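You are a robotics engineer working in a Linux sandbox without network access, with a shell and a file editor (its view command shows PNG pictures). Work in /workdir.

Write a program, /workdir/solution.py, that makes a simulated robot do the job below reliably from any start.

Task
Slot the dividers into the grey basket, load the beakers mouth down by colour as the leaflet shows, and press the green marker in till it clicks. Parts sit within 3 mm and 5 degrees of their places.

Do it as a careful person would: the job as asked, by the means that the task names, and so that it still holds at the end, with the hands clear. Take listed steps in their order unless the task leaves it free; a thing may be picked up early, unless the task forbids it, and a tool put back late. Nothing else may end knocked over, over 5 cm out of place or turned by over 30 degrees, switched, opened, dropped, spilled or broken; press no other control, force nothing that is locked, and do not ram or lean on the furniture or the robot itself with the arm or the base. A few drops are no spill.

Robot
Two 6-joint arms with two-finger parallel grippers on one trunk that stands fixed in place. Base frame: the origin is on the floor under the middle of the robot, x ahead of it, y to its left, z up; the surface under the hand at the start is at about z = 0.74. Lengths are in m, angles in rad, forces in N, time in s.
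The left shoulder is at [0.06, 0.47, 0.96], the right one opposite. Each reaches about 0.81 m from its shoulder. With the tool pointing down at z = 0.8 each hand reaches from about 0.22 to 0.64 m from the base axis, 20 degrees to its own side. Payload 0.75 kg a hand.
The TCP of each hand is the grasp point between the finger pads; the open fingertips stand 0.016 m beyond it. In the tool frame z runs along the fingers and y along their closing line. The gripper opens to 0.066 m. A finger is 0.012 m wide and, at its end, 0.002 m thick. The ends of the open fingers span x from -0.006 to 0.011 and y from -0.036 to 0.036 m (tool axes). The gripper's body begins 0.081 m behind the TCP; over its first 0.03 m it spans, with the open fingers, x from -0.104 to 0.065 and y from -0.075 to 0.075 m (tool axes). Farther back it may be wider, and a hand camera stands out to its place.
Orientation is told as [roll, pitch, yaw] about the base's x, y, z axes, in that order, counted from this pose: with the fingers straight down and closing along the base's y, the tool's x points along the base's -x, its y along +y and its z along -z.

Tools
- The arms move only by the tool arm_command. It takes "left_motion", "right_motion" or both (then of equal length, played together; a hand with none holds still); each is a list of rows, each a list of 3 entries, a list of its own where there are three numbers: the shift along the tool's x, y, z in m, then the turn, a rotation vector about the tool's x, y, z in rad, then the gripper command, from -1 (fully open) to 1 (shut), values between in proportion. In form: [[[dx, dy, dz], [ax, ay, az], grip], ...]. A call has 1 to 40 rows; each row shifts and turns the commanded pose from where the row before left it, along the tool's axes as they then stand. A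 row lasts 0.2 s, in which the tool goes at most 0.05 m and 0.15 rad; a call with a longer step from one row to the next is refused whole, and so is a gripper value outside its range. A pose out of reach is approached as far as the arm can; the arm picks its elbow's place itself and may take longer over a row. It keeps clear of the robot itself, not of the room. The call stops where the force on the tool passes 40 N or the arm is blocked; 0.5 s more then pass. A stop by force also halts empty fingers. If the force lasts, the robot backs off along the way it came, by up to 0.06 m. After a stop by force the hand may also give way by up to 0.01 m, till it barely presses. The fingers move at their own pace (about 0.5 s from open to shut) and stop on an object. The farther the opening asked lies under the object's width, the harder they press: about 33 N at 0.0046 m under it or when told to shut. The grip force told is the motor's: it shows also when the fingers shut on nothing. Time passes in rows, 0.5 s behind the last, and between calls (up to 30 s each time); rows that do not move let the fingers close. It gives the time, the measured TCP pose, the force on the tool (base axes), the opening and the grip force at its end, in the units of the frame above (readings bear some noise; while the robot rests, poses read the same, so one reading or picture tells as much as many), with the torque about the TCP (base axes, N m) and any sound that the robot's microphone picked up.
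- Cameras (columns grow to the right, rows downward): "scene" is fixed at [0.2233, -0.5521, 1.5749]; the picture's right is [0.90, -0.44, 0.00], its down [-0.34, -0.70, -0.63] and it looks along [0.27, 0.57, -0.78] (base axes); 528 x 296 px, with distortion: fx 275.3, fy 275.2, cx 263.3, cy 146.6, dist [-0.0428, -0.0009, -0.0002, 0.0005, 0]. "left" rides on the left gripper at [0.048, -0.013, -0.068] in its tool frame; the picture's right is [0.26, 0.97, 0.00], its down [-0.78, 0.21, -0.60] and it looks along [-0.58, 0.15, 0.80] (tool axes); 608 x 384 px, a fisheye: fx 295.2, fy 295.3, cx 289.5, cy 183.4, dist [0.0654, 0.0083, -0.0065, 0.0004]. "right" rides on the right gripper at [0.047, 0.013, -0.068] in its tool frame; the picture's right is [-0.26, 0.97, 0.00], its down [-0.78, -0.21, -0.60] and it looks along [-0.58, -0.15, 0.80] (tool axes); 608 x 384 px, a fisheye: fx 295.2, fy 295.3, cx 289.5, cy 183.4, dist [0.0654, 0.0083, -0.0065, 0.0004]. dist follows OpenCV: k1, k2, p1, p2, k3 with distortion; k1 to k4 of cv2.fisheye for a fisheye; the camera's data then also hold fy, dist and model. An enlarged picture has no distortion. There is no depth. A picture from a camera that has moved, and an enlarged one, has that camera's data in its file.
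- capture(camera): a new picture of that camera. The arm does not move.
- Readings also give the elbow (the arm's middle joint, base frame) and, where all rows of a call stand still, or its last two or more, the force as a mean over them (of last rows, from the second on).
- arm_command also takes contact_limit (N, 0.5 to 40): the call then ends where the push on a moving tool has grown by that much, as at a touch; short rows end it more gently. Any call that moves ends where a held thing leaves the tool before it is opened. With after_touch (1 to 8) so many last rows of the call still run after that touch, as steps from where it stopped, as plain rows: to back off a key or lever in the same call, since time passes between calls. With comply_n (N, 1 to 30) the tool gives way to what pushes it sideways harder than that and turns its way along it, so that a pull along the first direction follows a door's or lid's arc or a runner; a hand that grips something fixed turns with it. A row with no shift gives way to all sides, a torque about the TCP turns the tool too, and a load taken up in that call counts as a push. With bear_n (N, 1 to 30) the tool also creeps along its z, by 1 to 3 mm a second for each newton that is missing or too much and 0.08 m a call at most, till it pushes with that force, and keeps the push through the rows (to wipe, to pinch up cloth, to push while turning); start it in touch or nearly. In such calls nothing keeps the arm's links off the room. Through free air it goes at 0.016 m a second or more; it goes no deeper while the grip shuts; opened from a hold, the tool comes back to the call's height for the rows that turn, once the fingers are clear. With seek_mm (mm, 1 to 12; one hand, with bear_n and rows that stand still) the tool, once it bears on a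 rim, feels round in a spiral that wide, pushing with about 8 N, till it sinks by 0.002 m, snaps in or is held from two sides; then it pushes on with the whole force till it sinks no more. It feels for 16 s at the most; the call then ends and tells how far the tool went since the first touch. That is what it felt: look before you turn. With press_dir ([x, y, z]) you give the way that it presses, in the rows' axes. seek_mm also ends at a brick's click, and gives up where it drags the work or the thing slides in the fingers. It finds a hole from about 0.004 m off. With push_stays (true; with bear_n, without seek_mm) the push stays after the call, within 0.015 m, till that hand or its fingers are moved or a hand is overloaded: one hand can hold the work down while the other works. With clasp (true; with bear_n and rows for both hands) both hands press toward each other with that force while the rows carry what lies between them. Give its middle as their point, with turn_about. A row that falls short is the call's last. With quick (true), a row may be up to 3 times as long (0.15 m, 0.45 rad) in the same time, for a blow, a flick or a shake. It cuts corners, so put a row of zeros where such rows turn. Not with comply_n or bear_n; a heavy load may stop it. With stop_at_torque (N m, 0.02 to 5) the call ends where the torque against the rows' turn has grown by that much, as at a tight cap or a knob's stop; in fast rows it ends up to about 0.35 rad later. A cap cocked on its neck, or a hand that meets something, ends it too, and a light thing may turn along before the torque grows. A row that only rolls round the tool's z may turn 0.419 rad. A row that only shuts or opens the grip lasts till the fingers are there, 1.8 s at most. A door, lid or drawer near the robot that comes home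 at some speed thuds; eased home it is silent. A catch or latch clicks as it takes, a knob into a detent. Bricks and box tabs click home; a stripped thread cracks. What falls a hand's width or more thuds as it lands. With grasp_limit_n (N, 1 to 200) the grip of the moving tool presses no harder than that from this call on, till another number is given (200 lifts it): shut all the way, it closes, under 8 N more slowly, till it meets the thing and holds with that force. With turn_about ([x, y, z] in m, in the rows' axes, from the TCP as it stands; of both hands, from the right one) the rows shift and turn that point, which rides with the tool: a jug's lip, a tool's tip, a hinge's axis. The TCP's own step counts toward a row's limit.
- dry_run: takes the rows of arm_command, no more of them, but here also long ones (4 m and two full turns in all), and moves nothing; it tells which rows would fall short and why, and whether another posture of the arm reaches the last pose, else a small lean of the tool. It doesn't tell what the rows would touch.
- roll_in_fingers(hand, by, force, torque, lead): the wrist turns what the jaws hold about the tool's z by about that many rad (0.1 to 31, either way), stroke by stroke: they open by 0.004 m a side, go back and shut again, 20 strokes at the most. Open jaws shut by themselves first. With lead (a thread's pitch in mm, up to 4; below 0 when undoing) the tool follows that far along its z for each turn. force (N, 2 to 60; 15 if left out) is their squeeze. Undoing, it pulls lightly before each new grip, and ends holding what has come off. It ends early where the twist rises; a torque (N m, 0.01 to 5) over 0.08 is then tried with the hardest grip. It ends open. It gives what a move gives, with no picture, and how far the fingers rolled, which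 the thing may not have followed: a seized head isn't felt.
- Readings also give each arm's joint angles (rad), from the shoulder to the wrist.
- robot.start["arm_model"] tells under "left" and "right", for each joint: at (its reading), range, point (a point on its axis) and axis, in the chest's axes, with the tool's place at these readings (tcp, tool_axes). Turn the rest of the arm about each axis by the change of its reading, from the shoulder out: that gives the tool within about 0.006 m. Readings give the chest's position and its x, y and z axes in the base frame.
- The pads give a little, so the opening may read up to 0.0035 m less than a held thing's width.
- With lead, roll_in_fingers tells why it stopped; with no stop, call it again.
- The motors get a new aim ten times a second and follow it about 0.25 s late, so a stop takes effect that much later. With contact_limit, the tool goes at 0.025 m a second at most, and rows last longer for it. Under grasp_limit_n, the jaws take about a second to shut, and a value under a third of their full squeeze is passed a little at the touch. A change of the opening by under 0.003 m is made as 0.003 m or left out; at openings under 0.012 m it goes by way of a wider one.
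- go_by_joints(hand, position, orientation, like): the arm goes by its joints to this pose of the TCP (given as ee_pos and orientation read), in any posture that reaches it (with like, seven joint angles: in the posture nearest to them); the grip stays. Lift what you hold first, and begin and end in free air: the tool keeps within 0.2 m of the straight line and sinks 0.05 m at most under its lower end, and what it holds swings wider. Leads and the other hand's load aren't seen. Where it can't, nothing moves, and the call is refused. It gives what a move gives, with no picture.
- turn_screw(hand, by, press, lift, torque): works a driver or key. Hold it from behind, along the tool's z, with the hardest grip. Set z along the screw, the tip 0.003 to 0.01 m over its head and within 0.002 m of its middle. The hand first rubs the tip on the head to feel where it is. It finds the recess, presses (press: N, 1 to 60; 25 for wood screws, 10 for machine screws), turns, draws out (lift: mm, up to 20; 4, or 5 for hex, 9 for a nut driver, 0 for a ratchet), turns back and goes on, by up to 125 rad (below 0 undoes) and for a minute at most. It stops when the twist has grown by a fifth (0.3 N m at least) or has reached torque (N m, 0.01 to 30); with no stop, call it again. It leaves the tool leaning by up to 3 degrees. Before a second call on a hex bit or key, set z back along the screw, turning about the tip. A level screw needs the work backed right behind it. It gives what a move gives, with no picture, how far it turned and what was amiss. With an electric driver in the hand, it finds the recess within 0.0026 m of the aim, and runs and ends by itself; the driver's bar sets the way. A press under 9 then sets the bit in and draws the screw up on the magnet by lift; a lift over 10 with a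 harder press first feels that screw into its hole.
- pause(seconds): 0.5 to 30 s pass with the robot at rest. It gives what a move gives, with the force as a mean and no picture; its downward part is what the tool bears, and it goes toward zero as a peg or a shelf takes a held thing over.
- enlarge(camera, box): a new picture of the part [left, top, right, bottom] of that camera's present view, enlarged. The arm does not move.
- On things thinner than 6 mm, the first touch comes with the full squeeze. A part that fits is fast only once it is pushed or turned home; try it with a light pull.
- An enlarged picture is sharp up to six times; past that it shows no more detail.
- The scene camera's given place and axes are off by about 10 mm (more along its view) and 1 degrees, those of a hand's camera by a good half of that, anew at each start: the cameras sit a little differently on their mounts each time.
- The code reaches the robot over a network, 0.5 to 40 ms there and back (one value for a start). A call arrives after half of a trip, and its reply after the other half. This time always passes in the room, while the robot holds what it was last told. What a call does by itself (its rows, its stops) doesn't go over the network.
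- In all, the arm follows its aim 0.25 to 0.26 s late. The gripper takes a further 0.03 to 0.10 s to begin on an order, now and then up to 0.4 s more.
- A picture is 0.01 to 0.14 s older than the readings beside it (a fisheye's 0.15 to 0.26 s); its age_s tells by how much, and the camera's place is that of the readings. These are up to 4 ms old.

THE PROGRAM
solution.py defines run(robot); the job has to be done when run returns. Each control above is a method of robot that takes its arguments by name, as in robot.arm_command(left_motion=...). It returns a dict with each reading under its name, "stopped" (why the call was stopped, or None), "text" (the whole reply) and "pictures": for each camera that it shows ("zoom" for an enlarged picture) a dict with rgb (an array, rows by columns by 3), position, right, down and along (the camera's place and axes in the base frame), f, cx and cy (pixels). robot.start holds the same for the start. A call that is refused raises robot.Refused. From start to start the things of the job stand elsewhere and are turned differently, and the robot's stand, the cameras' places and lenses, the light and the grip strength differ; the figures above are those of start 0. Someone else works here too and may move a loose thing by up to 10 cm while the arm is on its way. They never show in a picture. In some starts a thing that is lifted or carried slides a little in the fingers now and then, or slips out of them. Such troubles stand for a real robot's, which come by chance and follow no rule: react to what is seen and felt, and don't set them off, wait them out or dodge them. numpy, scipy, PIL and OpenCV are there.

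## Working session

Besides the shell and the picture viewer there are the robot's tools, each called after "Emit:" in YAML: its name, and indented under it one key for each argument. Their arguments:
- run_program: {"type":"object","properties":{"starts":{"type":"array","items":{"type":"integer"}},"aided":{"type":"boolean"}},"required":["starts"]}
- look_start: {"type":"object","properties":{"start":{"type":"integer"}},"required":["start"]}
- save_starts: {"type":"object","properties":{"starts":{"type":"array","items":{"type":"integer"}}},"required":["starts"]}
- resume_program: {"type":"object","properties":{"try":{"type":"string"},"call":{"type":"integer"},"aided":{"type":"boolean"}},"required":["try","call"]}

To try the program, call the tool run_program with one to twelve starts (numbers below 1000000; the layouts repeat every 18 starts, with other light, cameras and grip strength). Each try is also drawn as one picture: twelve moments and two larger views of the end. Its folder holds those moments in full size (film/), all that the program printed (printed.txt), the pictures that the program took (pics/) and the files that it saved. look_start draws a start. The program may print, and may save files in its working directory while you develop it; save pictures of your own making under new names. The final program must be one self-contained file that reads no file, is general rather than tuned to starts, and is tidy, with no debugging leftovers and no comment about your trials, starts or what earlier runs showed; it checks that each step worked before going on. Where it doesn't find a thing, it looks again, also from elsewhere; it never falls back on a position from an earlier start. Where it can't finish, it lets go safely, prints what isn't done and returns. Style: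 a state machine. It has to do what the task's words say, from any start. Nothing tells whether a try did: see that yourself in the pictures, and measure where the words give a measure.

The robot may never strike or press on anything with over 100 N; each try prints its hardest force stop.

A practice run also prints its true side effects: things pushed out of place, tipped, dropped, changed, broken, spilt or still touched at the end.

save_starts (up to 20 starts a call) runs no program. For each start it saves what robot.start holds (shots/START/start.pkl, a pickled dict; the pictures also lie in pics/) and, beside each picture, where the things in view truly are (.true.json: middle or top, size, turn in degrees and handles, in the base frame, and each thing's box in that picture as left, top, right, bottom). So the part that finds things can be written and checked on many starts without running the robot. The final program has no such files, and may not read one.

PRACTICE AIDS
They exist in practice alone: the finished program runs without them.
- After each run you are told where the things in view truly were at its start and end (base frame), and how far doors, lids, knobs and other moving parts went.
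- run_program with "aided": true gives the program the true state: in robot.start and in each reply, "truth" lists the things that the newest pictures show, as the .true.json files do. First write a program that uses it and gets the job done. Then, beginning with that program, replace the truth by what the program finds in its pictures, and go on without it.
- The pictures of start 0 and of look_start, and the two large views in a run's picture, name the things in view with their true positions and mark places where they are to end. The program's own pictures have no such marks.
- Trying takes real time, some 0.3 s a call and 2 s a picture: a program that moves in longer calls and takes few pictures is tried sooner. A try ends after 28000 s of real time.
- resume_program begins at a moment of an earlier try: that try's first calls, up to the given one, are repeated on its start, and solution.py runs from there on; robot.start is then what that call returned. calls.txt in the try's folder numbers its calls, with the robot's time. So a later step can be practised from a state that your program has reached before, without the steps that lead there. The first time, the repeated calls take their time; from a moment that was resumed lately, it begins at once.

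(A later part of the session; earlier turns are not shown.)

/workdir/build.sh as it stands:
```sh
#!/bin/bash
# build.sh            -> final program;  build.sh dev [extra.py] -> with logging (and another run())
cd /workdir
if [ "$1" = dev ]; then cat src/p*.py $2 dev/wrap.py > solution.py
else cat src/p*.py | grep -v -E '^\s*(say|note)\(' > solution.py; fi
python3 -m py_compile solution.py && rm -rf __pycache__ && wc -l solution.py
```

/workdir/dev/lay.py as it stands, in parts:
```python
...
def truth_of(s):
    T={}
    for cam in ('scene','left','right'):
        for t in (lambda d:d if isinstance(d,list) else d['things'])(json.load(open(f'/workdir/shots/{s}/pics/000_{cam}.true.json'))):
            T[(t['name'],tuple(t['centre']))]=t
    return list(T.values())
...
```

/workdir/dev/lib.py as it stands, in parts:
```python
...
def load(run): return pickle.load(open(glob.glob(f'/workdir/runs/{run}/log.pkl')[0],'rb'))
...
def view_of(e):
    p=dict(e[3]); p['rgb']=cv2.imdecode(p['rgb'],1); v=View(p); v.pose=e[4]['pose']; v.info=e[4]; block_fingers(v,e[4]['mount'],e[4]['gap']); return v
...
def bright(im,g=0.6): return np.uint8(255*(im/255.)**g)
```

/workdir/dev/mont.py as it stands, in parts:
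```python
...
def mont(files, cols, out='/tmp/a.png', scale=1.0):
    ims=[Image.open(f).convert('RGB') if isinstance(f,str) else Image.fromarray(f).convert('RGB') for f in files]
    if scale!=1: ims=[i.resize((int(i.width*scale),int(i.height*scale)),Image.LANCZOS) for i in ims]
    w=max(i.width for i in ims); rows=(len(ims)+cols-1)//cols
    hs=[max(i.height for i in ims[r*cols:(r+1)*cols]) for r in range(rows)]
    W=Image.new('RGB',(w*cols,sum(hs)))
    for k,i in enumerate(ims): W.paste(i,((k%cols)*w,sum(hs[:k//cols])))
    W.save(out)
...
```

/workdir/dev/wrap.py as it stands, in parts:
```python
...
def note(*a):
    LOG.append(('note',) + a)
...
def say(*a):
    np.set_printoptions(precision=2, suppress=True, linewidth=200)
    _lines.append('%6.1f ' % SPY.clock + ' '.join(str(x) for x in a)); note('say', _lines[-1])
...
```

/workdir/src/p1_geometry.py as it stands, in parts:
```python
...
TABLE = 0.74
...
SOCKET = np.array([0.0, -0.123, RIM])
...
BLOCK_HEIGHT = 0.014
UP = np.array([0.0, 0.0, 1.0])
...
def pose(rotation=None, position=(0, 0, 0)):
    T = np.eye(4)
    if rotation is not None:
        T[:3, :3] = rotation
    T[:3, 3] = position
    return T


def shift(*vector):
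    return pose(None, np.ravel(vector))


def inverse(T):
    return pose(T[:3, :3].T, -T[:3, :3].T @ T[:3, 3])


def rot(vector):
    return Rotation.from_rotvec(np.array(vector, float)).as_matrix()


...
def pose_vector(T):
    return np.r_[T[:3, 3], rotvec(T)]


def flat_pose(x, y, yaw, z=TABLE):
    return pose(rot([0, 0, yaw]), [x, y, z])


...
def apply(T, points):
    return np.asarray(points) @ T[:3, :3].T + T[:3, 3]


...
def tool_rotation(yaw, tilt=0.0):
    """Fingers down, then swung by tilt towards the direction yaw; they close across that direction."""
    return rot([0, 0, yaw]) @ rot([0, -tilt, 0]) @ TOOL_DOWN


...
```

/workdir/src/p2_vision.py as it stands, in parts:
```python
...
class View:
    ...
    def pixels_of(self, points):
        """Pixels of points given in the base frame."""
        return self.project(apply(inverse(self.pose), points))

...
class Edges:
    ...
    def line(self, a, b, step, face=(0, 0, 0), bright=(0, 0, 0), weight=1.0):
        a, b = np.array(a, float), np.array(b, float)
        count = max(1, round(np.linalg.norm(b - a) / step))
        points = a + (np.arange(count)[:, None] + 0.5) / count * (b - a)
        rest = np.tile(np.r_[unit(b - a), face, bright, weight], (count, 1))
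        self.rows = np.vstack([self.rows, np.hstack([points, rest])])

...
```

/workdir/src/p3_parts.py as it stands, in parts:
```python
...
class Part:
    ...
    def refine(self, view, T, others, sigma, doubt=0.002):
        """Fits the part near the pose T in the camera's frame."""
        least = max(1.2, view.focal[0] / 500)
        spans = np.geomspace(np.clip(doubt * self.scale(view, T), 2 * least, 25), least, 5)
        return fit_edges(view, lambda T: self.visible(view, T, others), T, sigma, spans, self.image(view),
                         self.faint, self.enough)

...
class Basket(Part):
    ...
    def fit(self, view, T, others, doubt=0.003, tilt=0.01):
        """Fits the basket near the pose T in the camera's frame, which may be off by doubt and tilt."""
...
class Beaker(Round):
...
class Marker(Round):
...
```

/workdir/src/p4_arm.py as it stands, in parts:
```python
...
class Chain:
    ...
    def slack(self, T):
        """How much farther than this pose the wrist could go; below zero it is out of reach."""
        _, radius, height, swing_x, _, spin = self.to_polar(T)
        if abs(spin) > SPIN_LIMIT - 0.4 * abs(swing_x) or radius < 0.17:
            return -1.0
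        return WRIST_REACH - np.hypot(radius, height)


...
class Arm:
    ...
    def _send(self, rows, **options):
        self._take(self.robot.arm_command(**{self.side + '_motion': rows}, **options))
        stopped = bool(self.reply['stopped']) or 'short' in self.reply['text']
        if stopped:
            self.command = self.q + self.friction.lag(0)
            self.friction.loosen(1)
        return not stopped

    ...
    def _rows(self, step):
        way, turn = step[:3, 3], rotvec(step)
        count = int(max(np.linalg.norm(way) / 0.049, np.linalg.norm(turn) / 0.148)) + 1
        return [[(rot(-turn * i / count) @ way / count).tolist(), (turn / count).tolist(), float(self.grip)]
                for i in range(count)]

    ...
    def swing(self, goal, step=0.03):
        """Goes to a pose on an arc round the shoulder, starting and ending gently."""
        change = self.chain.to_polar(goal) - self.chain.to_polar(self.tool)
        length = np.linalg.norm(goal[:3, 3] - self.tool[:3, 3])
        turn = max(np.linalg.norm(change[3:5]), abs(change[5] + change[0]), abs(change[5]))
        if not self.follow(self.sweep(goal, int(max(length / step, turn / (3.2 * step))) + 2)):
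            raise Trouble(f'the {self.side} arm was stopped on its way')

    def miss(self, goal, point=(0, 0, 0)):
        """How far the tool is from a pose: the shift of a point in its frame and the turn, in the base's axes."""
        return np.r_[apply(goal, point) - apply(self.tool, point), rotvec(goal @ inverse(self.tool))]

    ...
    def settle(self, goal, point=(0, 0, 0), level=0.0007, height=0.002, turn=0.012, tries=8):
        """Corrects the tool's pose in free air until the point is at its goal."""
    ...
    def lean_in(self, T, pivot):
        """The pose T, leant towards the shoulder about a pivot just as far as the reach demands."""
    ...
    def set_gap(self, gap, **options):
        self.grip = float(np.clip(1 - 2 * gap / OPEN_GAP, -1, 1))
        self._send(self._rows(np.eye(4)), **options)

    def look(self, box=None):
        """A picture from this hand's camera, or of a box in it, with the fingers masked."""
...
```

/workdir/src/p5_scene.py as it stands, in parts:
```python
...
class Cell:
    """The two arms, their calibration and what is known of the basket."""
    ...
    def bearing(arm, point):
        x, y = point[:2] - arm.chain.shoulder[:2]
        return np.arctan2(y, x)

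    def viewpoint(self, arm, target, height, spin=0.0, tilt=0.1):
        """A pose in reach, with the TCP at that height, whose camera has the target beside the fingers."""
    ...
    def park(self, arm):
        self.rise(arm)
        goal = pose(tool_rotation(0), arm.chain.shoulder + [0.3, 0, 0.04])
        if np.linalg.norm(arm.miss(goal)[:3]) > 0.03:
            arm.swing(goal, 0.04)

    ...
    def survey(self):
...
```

View /workdir/start0/pics/000_scene.png

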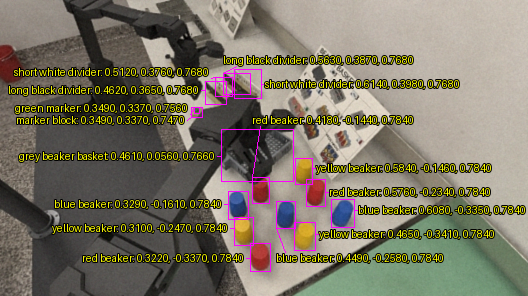

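```bash
cd /workdir/dev && python3 lay.py && cat mont.py t_b.py t_b2.py && python3 -c "
from lay import *
for t in truth_of(0): print(t)
" | cut -c1-220; cat ../runs/011_start12/say.txt | cut -c1-150 | head -150
```

```text
import sys
from PIL import Image
def mont(files, cols, out='/tmp/a.png', scale=1.0):
    ims=[Image.open(f).convert('RGB') if isinstance(f,str) else Image.fromarray(f).convert('RGB') for f in files]
    if scale!=1: ims=[i.resize((int(i.width*scale),int(i.height*scale)),Image.LANCZOS) for i in ims]
    w=max(i.width for i in ims); rows=(len(ims)+cols-1)//cols
    hs=[max(i.height for i in ims[r*cols:(r+1)*cols]) for r in range(rows)]
    W=Image.new('RGB',(w*cols,sum(hs)))
    for k,i in enumerate(ims): W.paste(i,((k%cols)*w,sum(hs[:k//cols])))
    W.save(out)
if __name__=='__main__':
    mont(sys.argv[3:],int(sys.argv[1]),scale=float(sys.argv[2]))
from lib import *
log=load('011_start12'); F=[f for f in fits_of(log) if 'beaker' in f[1] and f[0][4]['clock']<480]
V=[view_of(f[0]) for f in F]
for r0,r1 in ((0.0285,0.022),(0.0285,0.0225),(0.0285,0.023),(0.028,0.0225),(0.028,0.023),(0.0283,0.0233),(0.0275,0.0225),(0.029,0.023)):
    R=[]
    for v,(e,name,T0,T) in zip(V,F):
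        p=make(name,T); p.radii=(r0,r1); Tc=inverse(v.pose)@T0; f=p.refine(v,Tc,[],[0.004]*3+[0.03]*3,0.004); W=v.pose@f.T
        ed=p.visible(v,f.T,[]); uv,n,sg=edge_frames(v,ed,f.T); off,st=find_steps(p.image(v),uv,n,sg,2,0.5)
        d=apply(inverse(T0),v.pose[:3,3]); u=unit(d[:2]); ax=(inverse(T0)@W)[:2,2]
        R.append([f.match,np.median(np.abs(off)),(W[2,3]-T0[2,3])*1e3,np.degrees(ax@u),(inverse(T0)@W)[:2,3]@u*1e3])
    print(r0,r1,np.median(R,0),np.std(R,0))
from lib import *
log=load('011_start12'); F=[f for f in fits_of(log) if 'beaker' in f[1]]
for t in (330.3,335.2,370.4,380.7,426.4,430.0,463.4,470.0):
    e,name,T0,T=min(F,key=lambda f:abs(f[0][4]['clock']-t)); v=view_of(e); p=make(name,T); p.radii=(0.0285,0.0225)
    f=p.refine(v,inverse(v.pose)@flat_pose(*T[:2,3],0),[],[0.004,0.004,1e-5,1e-5,1e-5,1e-5],0.004)
    ed=p.visible(v,f.T,[]); uv,n,sg=edge_frames(v,ed,f.T); off,st=find_steps(p.image(v),uv,n,sg,5,0.5); offg,_=find_steps(v.grey,uv,n,sg&False,5,0.2)
    d=np.linalg.norm(apply(f.T,ed.point),axis=1); mm=-off*d/295*1e3; mg=-offg*d/295*1e3; z=ed.point[:,2]
    bins=[z==0]+[(z>a)&(z<a+0.0145) for a in np.arange(0,0.08,0.0145)]+[z>0.0879]
    print(name[:3],np.array([mm[b].mean() if b.any() else np.nan for b in bins]),np.array([np.median(mg[b]) if b.any() else np.nan for b in bins]))
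e=min(F,key=lambda f:abs(f[0][4]['clock']-380.7))[0]; e2=min(F,key=lambda f:abs(f[0][4]['clock']-470))[0]
ims=[]
for x in (e,e2):
    v=view_of(x); c='blue' if x is e else 'red'; ims+= [v.rgb[:300,150:450],np.uint8(np.clip(v.colours.strength[c][:300,150:450]*100+40,0,255))]
mont(ims,4)
{'name': 'grey beaker basket', 'centre': [0.461, 0.056, 0.766], 'size': [0.235, 0.246, 0.052], 'yaw': -72.0, 'tilt': 0, 'foot_top_z': [0.74, 0.792], 'box': [398, -61, 614, 142]}
{'name': 'long black divider', 'centre': [0.462, 0.365, 0.768], 'size': [0.219, 0.004, 0.044], 'yaw': -78.0, 'tilt': 0, 'foot_top_z': [0.746, 0.79], 'box': [592, 51, 648, 109]}
{'name': 'short white divider', 'centre': [0.512, 0.376, 0.768], 'size': [0.204, 0.004, 0.044], 'yaw': 102.0, 'tilt': 180, 'foot_top_z': [0.746, 0.79], 'box': [593, 75, 651, 133]}
{'name': 'long black divider', 'centre': [0.563, 0.387, 0.768], 'size': [0.219, 0.004, 0.044], 'yaw': -78.0, 'tilt': 0, 'foot_top_z': [0.746, 0.79], 'box': [587, 97, 652, 153]}
{'name': 'short white divider', 'centre': [0.614, 0.398, 0.768], 'size': [0.204, 0.004, 0.044], 'yaw': 102.0, 'tilt': 180, 'foot_top_z': [0.746, 0.79], 'box': [613, 124, 652, 155]}
{'name': 'blue beaker', 'centre': [0.329, -0.161, 0.784], 'size': [0.057, 0.057, 0.088], 'yaw': 108.0, 'tilt': 180, 'foot_top_z': [0.74, 0.828], 'box': [322, -33, 392, 26]}
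{'name': 'blue beaker', 'centre': [0.449, -0.258, 0.784], 'size': [0.057, 0.057, 0.088], 'yaw': 92.0, 'tilt': 180, 'foot_top_z': [0.74, 0.828], 'box': [265, 80, 309, 149]}
{'name': 'blue beaker', 'centre': [0.608, -0.335, 0.784], 'size': [0.057, 0.057, 0.088], 'yaw': 83.0, 'tilt': 180, 'foot_top_z': [0.74, 0.828], 'box': [242, 185, 280, 248]}
{'name': 'yellow beaker', 'centre': [0.31, -0.247, 0.784], 'size': [0.057, 0.057, 0.088], 'yaw': 84.0, 'tilt': 180, 'foot_top_z': [0.74, 0.828], 'box': [237, -33, 297, 21]}
{'name': 'yellow beaker', 'centre': [0.465, -0.341, 0.784], 'size': [0.057, 0.057, 0.088], 'yaw': 103.0, 'tilt': 180, 'foot_top_z': [0.74, 0.828], 'box': [199, 105, 252, 173]}
{'name': 'yellow beaker', 'centre': [0.584, -0.146, 0.784], 'size': [0.057, 0.057, 0.088], 'yaw': 106.0, 'tilt': 180, 'foot_top_z': [0.74, 0.828], 'box': [359, 154, 407, 220]}
{'name': 'red beaker', 'centre': [0.322, -0.337, 0.784], 'size': [0.057, 0.057, 0.088], 'yaw': 83.0, 'tilt': 180, 'foot_top_z': [0.74, 0.828], 'box': [151, -4, 226, 60]}
{'name': 'red beaker', 'centre': [0.418, -0.144, 0.784], 'size': [0.057, 0.057, 0.088], 'yaw': 76.0, 'tilt': 180, 'foot_top_z': [0.74, 0.828], 'box': [347, 39, 413, 108]}
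{'name': 'red beaker', 'centre': [0.576, -0.234, 0.784], 'size': [0.057, 0.057, 0.088], 'yaw': 90.0, 'tilt': 180, 'foot_top_z': [0.74, 0.828], 'box': [301, 158, 342, 225]}
{'name': 'green marker', 'centre': [0.349, 0.337, 0.756], 'size': [0.022, 0.022, 0.025], 'yaw': -118.0, 'tilt': 0, 'foot_top_z': [0.744, 0.769]}
{'name': 'marker block', 'centre': [0.349, 0.337, 0.747], 'size': [0.044, 0.044, 0.014], 'yaw': -118.0, 'tilt': 0, 'foot_top_z': [0.74, 0.754]}
  14.4 mount left [0.97 0.95] [-0.02 -0.07  0.18 -1.17  1.82 -2.74]
  22.4 mount right [0.97 0.97] [ 0.01  0.    0.03 -1.36  0.12 -1.05]
  28.6 search 0.9150049035632541
  32.5 basket left doubt 2.8 0.7 match 0.83 n 1030 surprise 1.4
  36.4 basket left doubt 4.0 0.7 match 0.91 n 1059 surprise 1.8
  40.3 basket left doubt 1.7 0.5 match 0.92 n 973 surprise 1.9
  45.8 basket left doubt 1.4 0.3 match 0.83 n 971 surprise 1.1
  51.3 basket left doubt 1.0 0.3 match 0.89 n 1020 surprise 1.6
  55.2 basket left doubt 0.6 0.1 match 0.95 n 938 surprise 1.3
  66.4 basket right doubt 59.4 4.7 match 0.89 n 1023 surprise 1.7
  70.2 basket right doubt 4.1 0.8 match 0.83 n 1058 surprise 2.3
  74.1 basket right doubt 2.9 0.5 match 0.93 n 986 surprise 3.0
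  79.6 basket right doubt 1.2 0.2 match 0.73 n 861 surprise 1.4
  85.1 basket right doubt 1.0 0.2 match 0.88 n 968 surprise 2.7
  89.0 basket right doubt 0.6 0.2 match 0.91 n 975 surprise 1.7
 116.7   fit black divider 0.53 113 [-0.69 -2.32 -1.96 -3.97 -0.21  0.04]
 119.5   fit black divider 0.40 71 [-5.37 -0.14  1.61  0.32 -0.12 -0.43]
 123.7 grip 0.003 31.4 [-0.43 -0.35 -1.21  0.13 -0.18  0.06]
 124.7   fit black divider 0.63 32 [-0.76  0.37 -0.16  0.16 -0.97  0.27]
 129.6   fit black divider 0.87 37 [-1.28  0.23 -1.03 -0.49 -0.85 -0.13]
 134.2 basket left doubt 0.7 0.2 match 0.95 n 591 surprise 2.0
 134.2   fit black divider 0.87 39 [-0.88 -0.33 -1.15 -0.39 -0.88 -0.13]
 138.9   fit black divider 0.75 173 [-6.77  7.2  -4.24  1.11  0.81  1.15]
 149.1 pre True [ 0.48 -0.15  1.15 -0.24 -0.08  0.09]
 150.1 basket left doubt 0.5 0.2 match 0.96 n 461 surprise 1.3
 150.1   fit black divider 0.89 38 [-1.17  0.24 -0.59 -0.43 -1.    0.  ]
 151.6   in 0.036 [-0.63  1.37 -3.85  0.17  0.32  0.07] [1.9, -1.9, 1.9]
 153.3   in 0.018 [-0.38  1.88 -3.71  0.3   0.18  0.21] [1.5, -1.8, 1.2]
 155.0   in -0.002 [ 0.25 -0.39 -2.63 -0.06  0.16  0.06] [-5.7, 4.4, 3.2]
 156.0   fit black divider 0.30 19 [-2.24 -0.2   0.42 -1.1  -0.52 -0.57]
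 161.7 basket left doubt 0.4 0.2 match 0.92 n 688 surprise 7.5
 161.7   fit black divider 0.38 65 [-1.6   1.39  3.11  2.03  0.44 -0.15]
 167.9   fit black divider 0.57 96 [-0.51 -1.75 -2.79  0.33 -0.6  -0.06]
 170.9   fit black divider 0.71 129 [-3.65 -1.2  -3.62 -0.98 -0.12 -0.15]
 176.2 grip 0.003 31.1 [-1.59  0.74 -1.49  0.21  0.32  0.1 ]
 177.2   fit black divider 0.24 14 [ 1.51 -0.63 -1.32 -0.7   0.19  0.29]
 182.1   fit black divider 0.27 14 [ 0.23  0.08 -0.58  0.65  0.42  0.11]
 189.5 basket left doubt 0.7 0.2 match 0.90 n 530 surprise 6.8
 189.5   fit black divider 0.33 19 [ 0.37  0.18  0.99  1.3   0.15 -0.56]
 194.2 pre True [ 0.26  0.06  0.22 -0.01  0.07  0.31]
 195.2 basket left doubt 0.5 0.1 match 0.90 n 395 surprise 5.0
 195.2   fit black divider 0.44 23 [ 2.02  0.74 -0.02  0.93  0.34  1.41]
 196.9   in 0.036 [-0.64  1.17 -3.69  0.16  0.22  0.36] [1.8, -0.9, 4.8]
 198.6   in 0.018 [-1.65  1.96 -5.16  0.55  0.45  0.16] [-0.5, 1.2, 9.8]
 200.6   in -0.002 [ -6.7    8.57 -25.     2.2    1.54  -0.13] [-4.0, 5.3, 22.8]
 201.6   fit black divider 0.21 10 [-0.16  0.36 -1.58  0.5   0.12  0.19]
 207.3 basket left doubt 0.4 0.1 match 0.89 n 557 surprise 8.7
 207.3   fit black divider 0.36 59 [-0.33  0.8  -0.02  2.53 -0.05  0.47]
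 216.8   fit white divider 0.66 100 [ 0.48 -0.3   2.23 -0.08  0.22 -0.19]
 219.6   fit white divider 0.77 131 [ 0.09  0.04 -1.15 -0.07  1.27  0.16]
 225.7 grip 0.003 31.3 [-0.72  0.22  0.34  0.17  0.05  0.06]
 226.7   fit white divider 0.92 37 [ 0.85 -1.08 -0.44  0.11  0.25  0.08]
 231.8   fit white divider 0.89 35 [ 0.4  -1.3  -0.11 -0.34  0.04  0.01]
 243.3 basket left doubt 0.5 0.2 match 0.83 n 446 surprise 4.9
 243.3   fit white divider 0.79 30 [ 1.21 -0.76 -1.41 -0.42  0.22  0.05]
 247.8   fit white divider 0.81 187 [3.14 3.55 1.92 0.6  0.33 0.59]
 257.8 pre True [-0.23 -0.35  0.13  0.03  0.07 -0.06]
 258.8 basket left doubt 0.4 0.1 match 0.89 n 389 surprise 6.0
 258.8   fit white divider 0.24 11 [ 4.47 -1.9   1.9   0.07  0.36 -0.26]
 260.5   in 0.036 [-0.46 -0.12 -1.31  0.05  0.18 -0.05] [1.1, -1.7, 0.8]
 262.0   in 0.018 [ -2.16   2.   -10.04   0.63   0.57  -0.08] [1.0, 1.0, 10.8]
 264.2   in -0.002 [ -7.21   4.83 -28.28   1.78   1.66  -0.16] [-8.2, 10.3, 21.9]
 265.2   fit white divider 0.64 24 [-2.99 -2.03 -0.73 -1.54 -0.7   1.4 ]
 270.9 basket left doubt 0.3 0.1 match 0.78 n 434 surprise 7.3
 270.9   fit white divider 0.50 74 [-0.71 -0.06  1.78  1.42  0.86  0.79]
 284.4   fit white divider 0.99 150 [0.13 0.78 1.45 3.04 0.38 0.21]
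 287.2   fit white divider 0.97 172 [-0.09  1.56 -1.12  5.05  0.66 -0.02]
 290.4 grip 0.003 31.1 [-1.03 -0.74 -0.65 -0.07  0.04 -0.08]
 291.4   fit white divider 0.92 49 [ 2.05 -1.06 -1.06 -0.62  0.14  0.03]
 296.6   fit white divider 0.53 31 [ 1.75  0.23 -1.43  1.18  0.31  0.26]
 300.8 basket left doubt 0.4 0.1 match 0.88 n 338 surprise 10.4
 300.8   fit white divider 0.87 45 [ 0.97 -0.77 -0.67 -0.3   0.09  0.16]
 305.4 pre True [-0.06  0.55 -0.48  0.04  0.07  0.21]
 306.4 basket left doubt 0.4 0.1 match 0.81 n 254 surprise 12.2
 306.4   fit white divider 0.89 46 [ 0.7  -0.72 -1.01 -0.06  0.43  0.13]
 308.1   in 0.036 [-0.49  0.27 -0.39  0.02  0.08  0.12] [-0.4, -3.3, 2.1]
 309.6   in 0.018 [-0.59  0.87 -1.09  0.06  0.13  0.29] [0.0, -2.3, 1.7]
 311.4   in -0.002 [ -4.7    3.6  -16.79   0.66   1.31   0.42] [-4.5, 3.1, 18.5]
 312.4   fit white divider 0.81 31 [-1.55 -0.97  3.15  0.96  0.86 -0.86]
 318.1 basket left doubt 0.4 0.1 match 0.86 n 366 surprise 18.6
 318.1   fit white divider 0.78 95 [-0.16  4.68  0.47  3.8  -0.01 -0.42]
 324.0 beaker tilt 0.2
 330.3   fit blue beaker 0.82 49 [ 1.43  1.03  1.19  0.71 -1.09 -0.  ]
 335.2   fit blue beaker 0.62 45 [-0.07 -0.5   1.87  0.68 -1.08  0.  ]
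 337.2 grip 0.0477 8.9 [-0.3   0.59  0.25  0.14  0.16  0.13]
 338.3   fit blue beaker 0.74 42 [ 0.62 -1.08  2.08  1.57 -1.5  -0.  ]
 342.1   fit blue beaker 0.75 47 [ 1.42 -0.05  1.12  0.77 -0.64 -0.  ]
 345.6 basket right doubt 1.0 0.1 match 0.80 n 204 surprise 13.0
 345.6   fit blue beaker 0.65 37 [ 0.49 -1.42 -0.07  1.17 -0.47  0.  ]
 349.5 basket right doubt 1.0 0.1 match 0.74 n 153 surprise 13.5
 349.5   fit blue beaker 0.62 35 [ 0.5  -1.47  2.    0.83 -1.47  0.01]
 351.2   in [ 0.43  1.22  2.04  0.16 -0.13  0.24]
 355.7   down True [-1.25  0.27 -0.34 -0.01  0.21  0.05] [0.9, 0.2, 2.2]
 357.9   fit blue beaker 0.50 31 [ 0.5  -1.31  1.56  0.82  0.01 -0.  ]
 362.5 basket right doubt 0.9 0.1 match 0.77 n 231 surprise 13.9
 362.5   fit blue beaker 0.75 40 [-0.85 -1.1   2.23  0.86  0.26  0.  ]
 364.9 beaker tilt 0.48
 370.4   fit blue beaker 0.98 40 [ 1.4   0.25  2.21  0.07 -1.18  0.  ]
 380.7   fit blue beaker 0.71 42 [ 0.4   0.54  2.02  0.59 -1.3  -0.  ]
 382.3 grip 0.0462 13.4 [ 0.17 -0.06 -0.58 -0.48 -0.49  0.07]
 383.3   fit blue beaker 0.74 34 [-0.77  0.47  2.49  1.48  0.12 -0.01]
 387.2   fit blue beaker 0.76 35 [-0.86  0.68  2.86  1.47  0.22  0.01]
 391.5 basket right doubt 1.1 0.1 match 0.84 n 52 surprise 7.6
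 391.5   fit blue beaker 0.68 32 [-0.62  0.77  2.5   1.33  0.07  0.03]
 398.2 basket right doubt 1.0 0.1 match 0.81 n 106 surprise 11.7
 398.2   fit blue beaker 0.70 33 [-0.57  0.15  2.3   0.95 -0.38  0.  ]
 399.9   in [-1.23 -0.88 -7.47 -0.38  0.49 -0.05]
 410.3   down False [ 0.34  1.17  1.23  0.43 -0.14 -0.03] [-5.9, -7.4, 2.8]
 413.1   fit blue beaker 0.65 35 [-0.55  0.21  0.74  0.33 -0.99 -0.  ]
 417.7 basket right doubt 1.1 0.1 match 0.90 n 117 surprise 10.4
 417.7   fit blue beaker 0.85 22 [-1.23  1.47  0.    0.56 -0.02  0.  ]
 420.1 beaker tilt 0.0
 426.4   fit yellow beaker 0.80 61 [ 1.89  1.21  1.62  0.38 -1.27 -0.  ]
 430.0   fit yellow beaker 0.72 53 [-0.32 -0.09  1.32  0.51 -1.01 -0.  ]
 431.4 grip 0.0459 23.7 [ 0.43  0.21  0.59  0.06 -0.12 -0.04]
 432.5   fit yellow beaker 0.78 45 [ 0.31 -0.22  2.31  1.19 -1.85 -0.  ]
 436.4   fit yellow beaker 0.67 39 [ 0.95  0.34  2.26  0.67 -1.07 -0.  ]
 440.2 basket right doubt 0.5 0.1 match 0.70 n 213 surprise 14.7
 440.2   fit yellow beaker 0.90 53 [ 0.11 -1.11  2.84  0.36 -2.36  0.  ]
 443.9 basket right doubt 0.5 0.1 match 0.67 n 164 surprise 15.3
 443.9   fit yellow beaker 0.59 34 [-0.78 -0.93  2.05  0.47 -1.05  0.  ]
 445.6   in [ 0.95  0.95 -0.3   0.29 -0.24  0.1 ]
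 448.5   down True [-0.12  0.13  0.34  0.03  0.08  0.09] [6.3, 6.8, 0.8]
 450.2   fit yellow beaker 0.61 42 [-0.59  0.41  2.19  1.67 -0.7  -0.  ]
 454.6 basket right doubt 0.5 0.1 match 0.72 n 269 surprise 15.0
 454.6   fit yellow beaker 0.58 44 [-1.54 -1.59  6.64  0.85 -1.05  0.  ]
 457.1 beaker tilt 0.1
 463.4   fit red beaker 0.84 64 [ 1.17  1.26  2.11  0.28 -1.3  -0.  ]
 470.0   fit red beaker 0.75 56 [ 0.2  -0.34  2.1   0.29 -1.37 -0.  ]
 471.6 grip 0.0462 14.2 [-1.25 -0.16 -1.52 -0.3   0.25 -0.08]
 472.7   fit red beaker 0.78 47 [ 0.75 -0.25  2.66  0.42 -1.54  0.  ]
 476.6   fit red beaker 0.67 40 [ 0.97 -0.15  2.87  0.47 -1.47  0.  ]
 481.5 basket right doubt 0.5 0.1 match 0.77 n 143 surprise 15.1
 481.5   fit red beaker 0.67 40 [ 1.5   0.11 -2.07  1.15 -2.35 -0.  ]
 488.9 basket right doubt 0.5 0.1 match 0.81 n 153 surprise 15.1
 488.9   fit red beaker 0.55 33 [ 0.49 -0.   -1.11  1.65 -1.94  0.01]
 490.6   in [ 0.09 -0.66 -3.72 -0.35  0.16 -0.18]
 501.9   down False [ 0.47 -1.68 -0.8  -0.39  0.2  -0.21] [-0.8, 4.7, 18.2]
 503.9   fit red beaker 0.22 15 [ 0.62  0.15  1.17 -0.77 -0.33  0.  ]
 509.2 basket right doubt 0.5 0.1 match 0.49 n 168 surprise 12.4
 509.2   fit red beaker 0.24 16 [-0.27  0.34  3.07 -1.04 -0.41  0.  ]
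 510.8 cells [array([492.95, -15.38]), array([492.89,  59.62]), array([422.95, -15.43]), array([352.89,  59.51])]
 522.0   fit green marker 0.96 73 [ 3.06  0.05 -2.1   0.51 -1.35 -0.01]
 528.3 grip 0.0204 [-0.59  0.08  0.96  0.08  0.05  0.14]
 533.5   fit green marker 1.00 30 [ 1.48 -0.9  -2.07  0.04  0.02  0.  ]
 538.9 basket left doubt 0.4 0.1 match 0.63 n 165 surprise 10.4
 538.9   fit green marker 0.83 25 [ 0.68 -0.41 -2.06 -0.36 -0.09  0.  ]
 544.5 pre True
 545.5 basket left doubt 0.5 0.1 match 0.52 n 39 surprise 9.3
 545.5   fit green marker 0.83 24 [ 0.15  0.54 -1.27 -0.33  0.02  0.  ]
```

View /tmp/a.png

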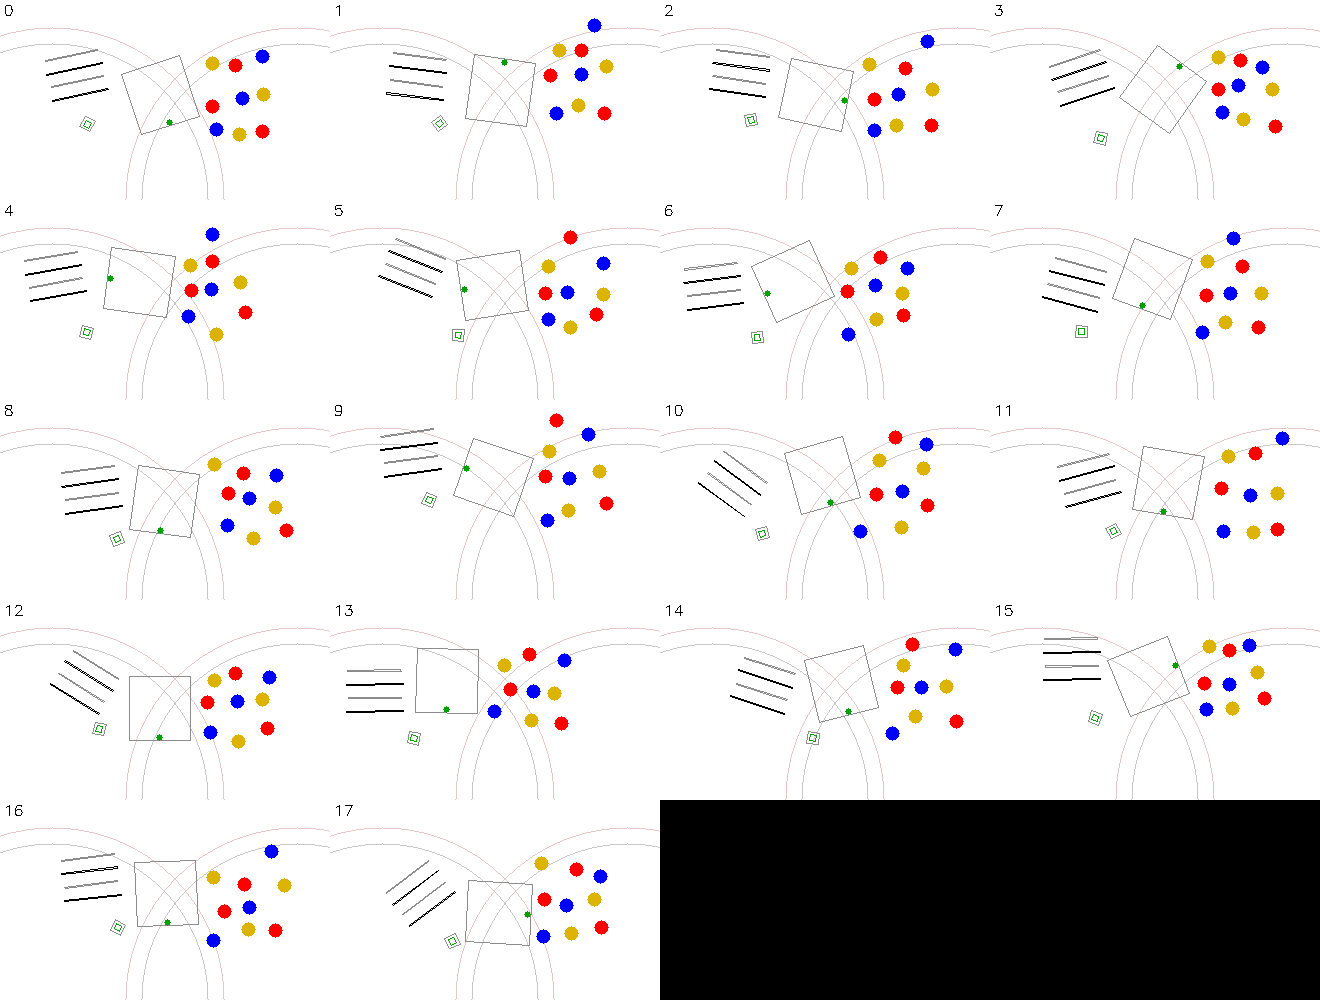

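```bash
cd /workdir/dev && cat > t_d.py <<'E'
from lib import *
log=load('011_start12')
V=[e for e in log if e[0]=='view']
for e in V:
    c=e[4]['clock']
    if 100<c<320 and e[1]=='left':
        D=[t for t in e[5] if 'divider' in t['name']]
        tool=e[4]['tool']
        if D:
            t=min(D,key=lambda t:np.linalg.norm(t['centre']-tool[:3,3]))
            print('%.0f'%c,t['name'][5:11],t['centre'],t['yaw'],t['tilt'],apply(inverse(tool),t['centre'])*1e3,'gap',e[4]['gap'])
S=[e for e in V if 90<e[4]['clock']<115]
mont([bright(view_of(e).rgb) for e in S],2)
E
python3 t_d.py
```

```text
107 black  [0.446, 0.386, 0.768] -122.0 0 [-10.01  34.44 233.09] gap 0.0659
110 black  [0.446, 0.386, 0.768] -122.0 0 [-53.24 177.86 244.79] gap 0.0659
117 black  [0.446, 0.386, 0.768] -122.0 0 [ -4.22   0.21 108.6 ] gap 0.03
120 black  [0.446, 0.386, 0.768] -122.0 0 [ 0.77 -1.51 53.65] gap 0.03
125 black  [0.443, 0.388, 0.768] -122.0 0 [ 2.51  1.57 25.32] gap 0.003
130 black  [0.442, 0.388, 0.876] -122.0 0 [ 2.95  1.91 25.17] gap 0.003
134 black  [0.459, 0.06, 0.88] -89.0 1 [ 1.77  1.64 25.49] gap 0.003
150 black  [0.457, 0.06, 0.817] -90.0 0 [ 1.59  0.97 26.27] gap 0.003
156 black  [0.457, 0.061, 0.768] -90.0 0 [ 0.84  1.1  25.84] gap 0.003
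162 black  [0.457, 0.061, 0.768] -90.0 0 [ -1.68   1.65 146.81] gap 0.03
168 black  [0.532, 0.333, 0.768] -122.0 0 [ 34.39   2.54 109.24] gap 0.03
171 black  [0.532, 0.333, 0.768] -122.0 0 [13.74  0.35 50.9 ] gap 0.03
177 black  [0.534, 0.331, 0.768] -122.0 0 [ 7.17  0.46 24.58] gap 0.003
182 black  [0.532, 0.332, 0.877] -122.0 0 [ 7.39  0.9  24.34] gap 0.003
190 black  [0.385, 0.06, 0.879] 90.0 1 [ 4.   -1.19 26.43] gap 0.003
195 black  [0.385, 0.056, 0.818] 89.0 0 [ 3.45 -1.16 27.2 ] gap 0.003
202 black  [0.391, 0.047, 0.791] 90.0 13 [ 1.7  -0.81 26.47] gap 0.003
207 black  [0.391, 0.047, 0.792] 90.0 13 [ 26.9    4.86 120.35] gap 0.03
217  white [0.489, 0.359, 0.768] 58.0 180 [  0.43   0.58 111.89] gap 0.03
220  white [0.489, 0.359, 0.768] 58.0 180 [ 1.13  2.31 54.87] gap 0.03
227  white [0.49, 0.359, 0.768] 58.0 180 [ 2.21  1.39 23.86] gap 0.003
232  white [0.489, 0.36, 0.878] 58.0 180 [ 2.69  0.92 23.69] gap 0.003
243  white [0.423, 0.022, 0.878] -180.0 179 [-0.57  2.51 24.44] gap 0.003
259  white [0.418, 0.022, 0.82] 180.0 166 [-3.21  1.19 23.22] gap 0.003
265  white [0.424, 0.018, 0.796] -179.0 170 [-3.67  0.77 21.76] gap 0.003
271  white [0.424, 0.018, 0.796] -179.0 170 [  3.67   6.21 111.94] gap 0.03
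284  white [0.578, 0.304, 0.768] 58.0 180 [ 34.94   0.26 107.52] gap 0.03
287  white [0.578, 0.304, 0.768] 58.0 180 [14.27 -0.71 51.71] gap 0.03
291  white [0.577, 0.305, 0.768] 58.0 180 [ 7.22  1.03 23.44] gap 0.003
297  white [0.576, 0.304, 0.877] 58.0 180 [ 7.51  0.69 23.16] gap 0.003
301  white [0.423, 0.096, 0.881] 0.0 180 [ 7.78 -1.4  24.36] gap 0.003
306  white [0.423, 0.095, 0.818] 0.0 180 [ 7.48 -1.23 24.49] gap 0.003
312  white [0.426, 0.092, 0.782] 0.0 176 [ 8.5  -1.23 23.58] gap 0.003
318  white [0.426, 0.093, 0.783] 0.0 177 [ 41.94  -3.91 124.63] gap 0.03
```

View /tmp/a.png

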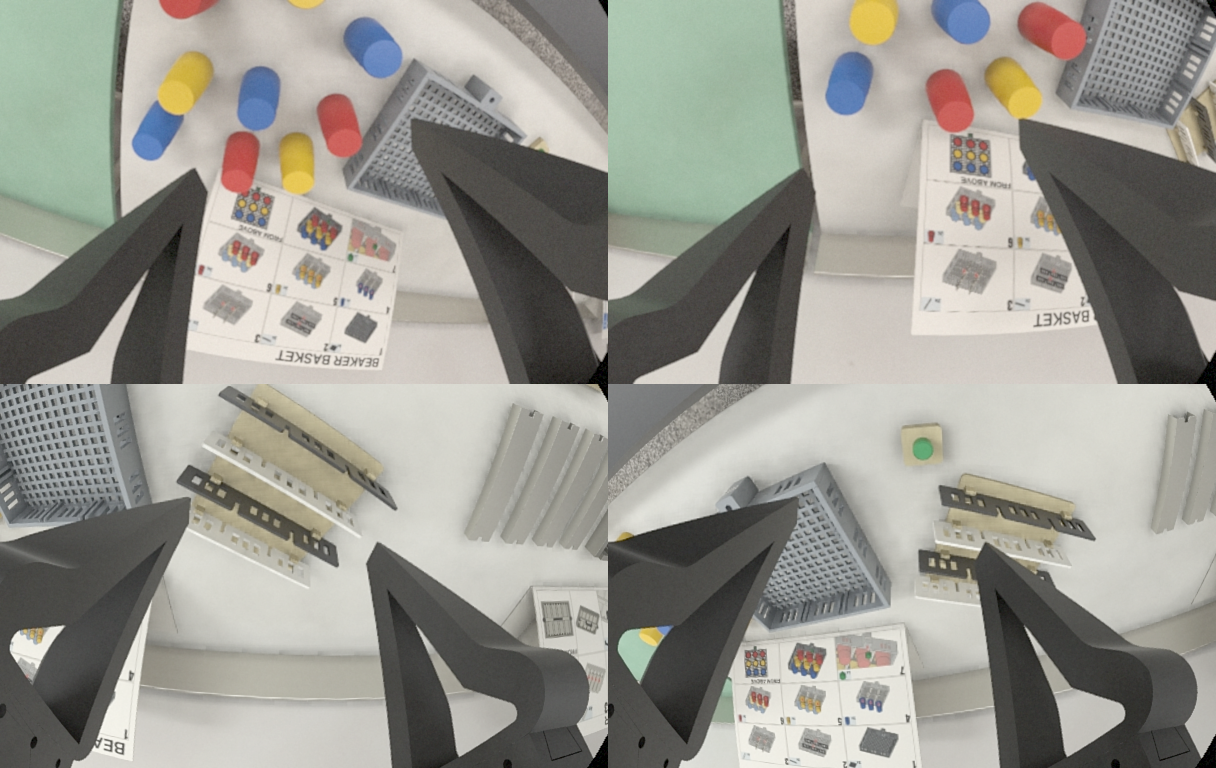

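```bash
cd /workdir && cat > dev/x4.py <<'E'
S6 = [1e3] * 3 + [57.3] * 3
PINCH = np.array([0.0015, 0, 0.011])
def truth(name, src=None):
    return [t for t in (src or SPY.start['truth']) if name in t['name']]
def grasp(point, yaw, tilt):
    R = tool_rotation(yaw, tilt); return pose(R, point - R @ PINCH)
def above(a, G, h):
    T = shift(0, 0, h) @ G; return a.lean_in(T, T[:3, 3] - 0.05 * UP)
def refit(c, v, part, doubt=0.004, sig=0.03):
    T = inverse(v.pose) @ part.T; f = part.refine(v, T, c.parts, [doubt] * 3 + [sig] * 3, doubt)
    say('  fit', part.name, '%.2f %d' % (f.match, f.count), pose_vector(inverse(T) @ f.T) * S6); note('part', part.name, part.T.copy(), v.pose @ f.T)
    return f
def zoom(a, p, r):
    v = a.look(); uv = v.pixels_of(p); h = max(52, 295 * r / np.linalg.norm(p - v.pose[:3, 3]))
    uv = np.clip(uv, h, v.size - h - 1); return a.look([*(uv - h), *(uv + h)])
def run(robot):
    c = Cell(robot); c.survey(); L, R = c.left, c.right
    for t in SPY.start['truth']:
        if t['name'].endswith('beaker'): c.beakers.append(Beaker(t['name'].split()[0], flat_pose(*t['centre'][:2], 0)))
    for p in ((0.38, -0.27), (0.58, -0.27), (0.55, -0.08), (0.36, -0.05)):
        R.swing(c.viewpoint(R, np.array([*p, 0.8]), 1.1, 0, 0), 0.04); R.look()
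    b = min(c.beakers, key=lambda b: b.place[0] + b.place[1] * 0.3 if b.place[0] > 0.36 else 9)
    R.swing(c.viewpoint(R, b.place + 0.04 * UP, 0.93, 0, 0.75), 0.04); zoom(R, b.place + 0.044 * UP, 0.06); note('part', b.name, b.T, b.T)
    c.park(R)
    for p in ((0.54, 0.42), (0.36, 0.25), (0.52, 0.25)):
        L.swing(c.viewpoint(L, np.array([*p, 0.76]), 1.06, 0, 0), 0.04); L.look()
        if truth('green marker', SPY.truth): m = c.marker = Marker(flat_pose(*truth('green marker', SPY.truth)[0]['centre'][:2], 0, TABLE + BLOCK_HEIGHT))
    a = L; a.set_gap(0.05)
    so = lambda: apply(c.basket.T, SOCKET)
    tilt = next(t for t in np.arange(0, 1, 0.02) if a.chain.slack(grasp(so() + 0.04 * UP, c.bearing(a, so()), t)) > 0.006); say('tilt', tilt)
    G = grasp(m.place + 0.008 * UP, c.bearing(a, m.place), tilt)
    a.swing(above(a, G, 0.12)); a.line(above(a, G, 0.05)); v = zoom(a, m.place, 0.035); f = refit(c, v, m); m.T = flat_pose(*(v.pose @ f.T)[:2, 3], 0, m.T[2, 3])
    G = grasp(m.place + 0.008 * UP, c.bearing(a, m.place), tilt); a.line(above(a, G, 0.015)); a.line(G); a.settle(G); a.set_gap(0); say('grip', a.gap, a.miss(G) * S6); hold = inverse(a.tool) @ m.T
    a.line(shift(0, 0, 0.02) @ G, 0.005); a.line(above(a, G, 0.12)); m.T = a.tool @ hold; refit(c, zoom(a, m.place, 0.02), m)
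    goal = lambda h: pose(rot((c.bearing(a, so()) - c.bearing(a, G[:3, 3])) * UP), so() + h * UP) @ inverse(hold)
    a.swing(above(a, goal(0), 0.08)); m.T = a.tool @ hold
    R.swing(c.viewpoint(R, m.place, 0.95, 0, 0.8), 0.04); refit(c, zoom(R, m.place, 0.03), m); c.park(R)
    v = a.look(); f = c.basket.fit(v, inverse(v.pose) @ c.basket.T, c.parts); W = v.pose @ f.T; say('basket', f.match, f.count, pose_vector(inverse(c.basket.T) @ W) * S6)
    a.line(goal(0.03)); a.line(goal(0.014)); say('pre', a.settle(goal(0.013), hold[:3, 3], 0.0005)); m.T = a.tool @ hold; refit(c, zoom(a, m.place - 0.01 * UP, 0.03), m)
    for h in (0.006, 0.002):
        a.line(goal(h), 0.003, free=False); say('  press', h, a.miss(goal(0), hold[:3, 3]) * S6, a.reply['left_ft_force'])
    variant = int(robot.start['left_ee_pos'][0] * 1e4) % 2; say('variant', variant)
    if variant:
        for h in (-0.003, -0.008, -0.014, -0.022, -0.03):
            a.line(goal(h), 0.003, free=False); say('  press', h, a.miss(goal(0), hold[:3, 3]) * S6, a.reply['left_ft_force'])
    else:
        for n in (8, 16, 24, 30):
            a._send(a._rows(np.eye(4)) * 10, bear_n=n, press_dir=(-a.tool[2, :3]).tolist()); say('  bear', n, a.miss(goal(0), hold[:3, 3]) * S6, a.reply['left_ft_force'], a.reply.get('left_mean force'))
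        a.command = a.q.copy()
    a.line(goal(0)); a.set_gap(0.04); m.T = goal(0) @ hold; a.line(above(a, goal(0), 0.03)); refit(c, zoom(a, m.place, 0.03), m); c.park(a)
E
./build.sh dev dev/x4.py
```

```text
1328 solution.py
```

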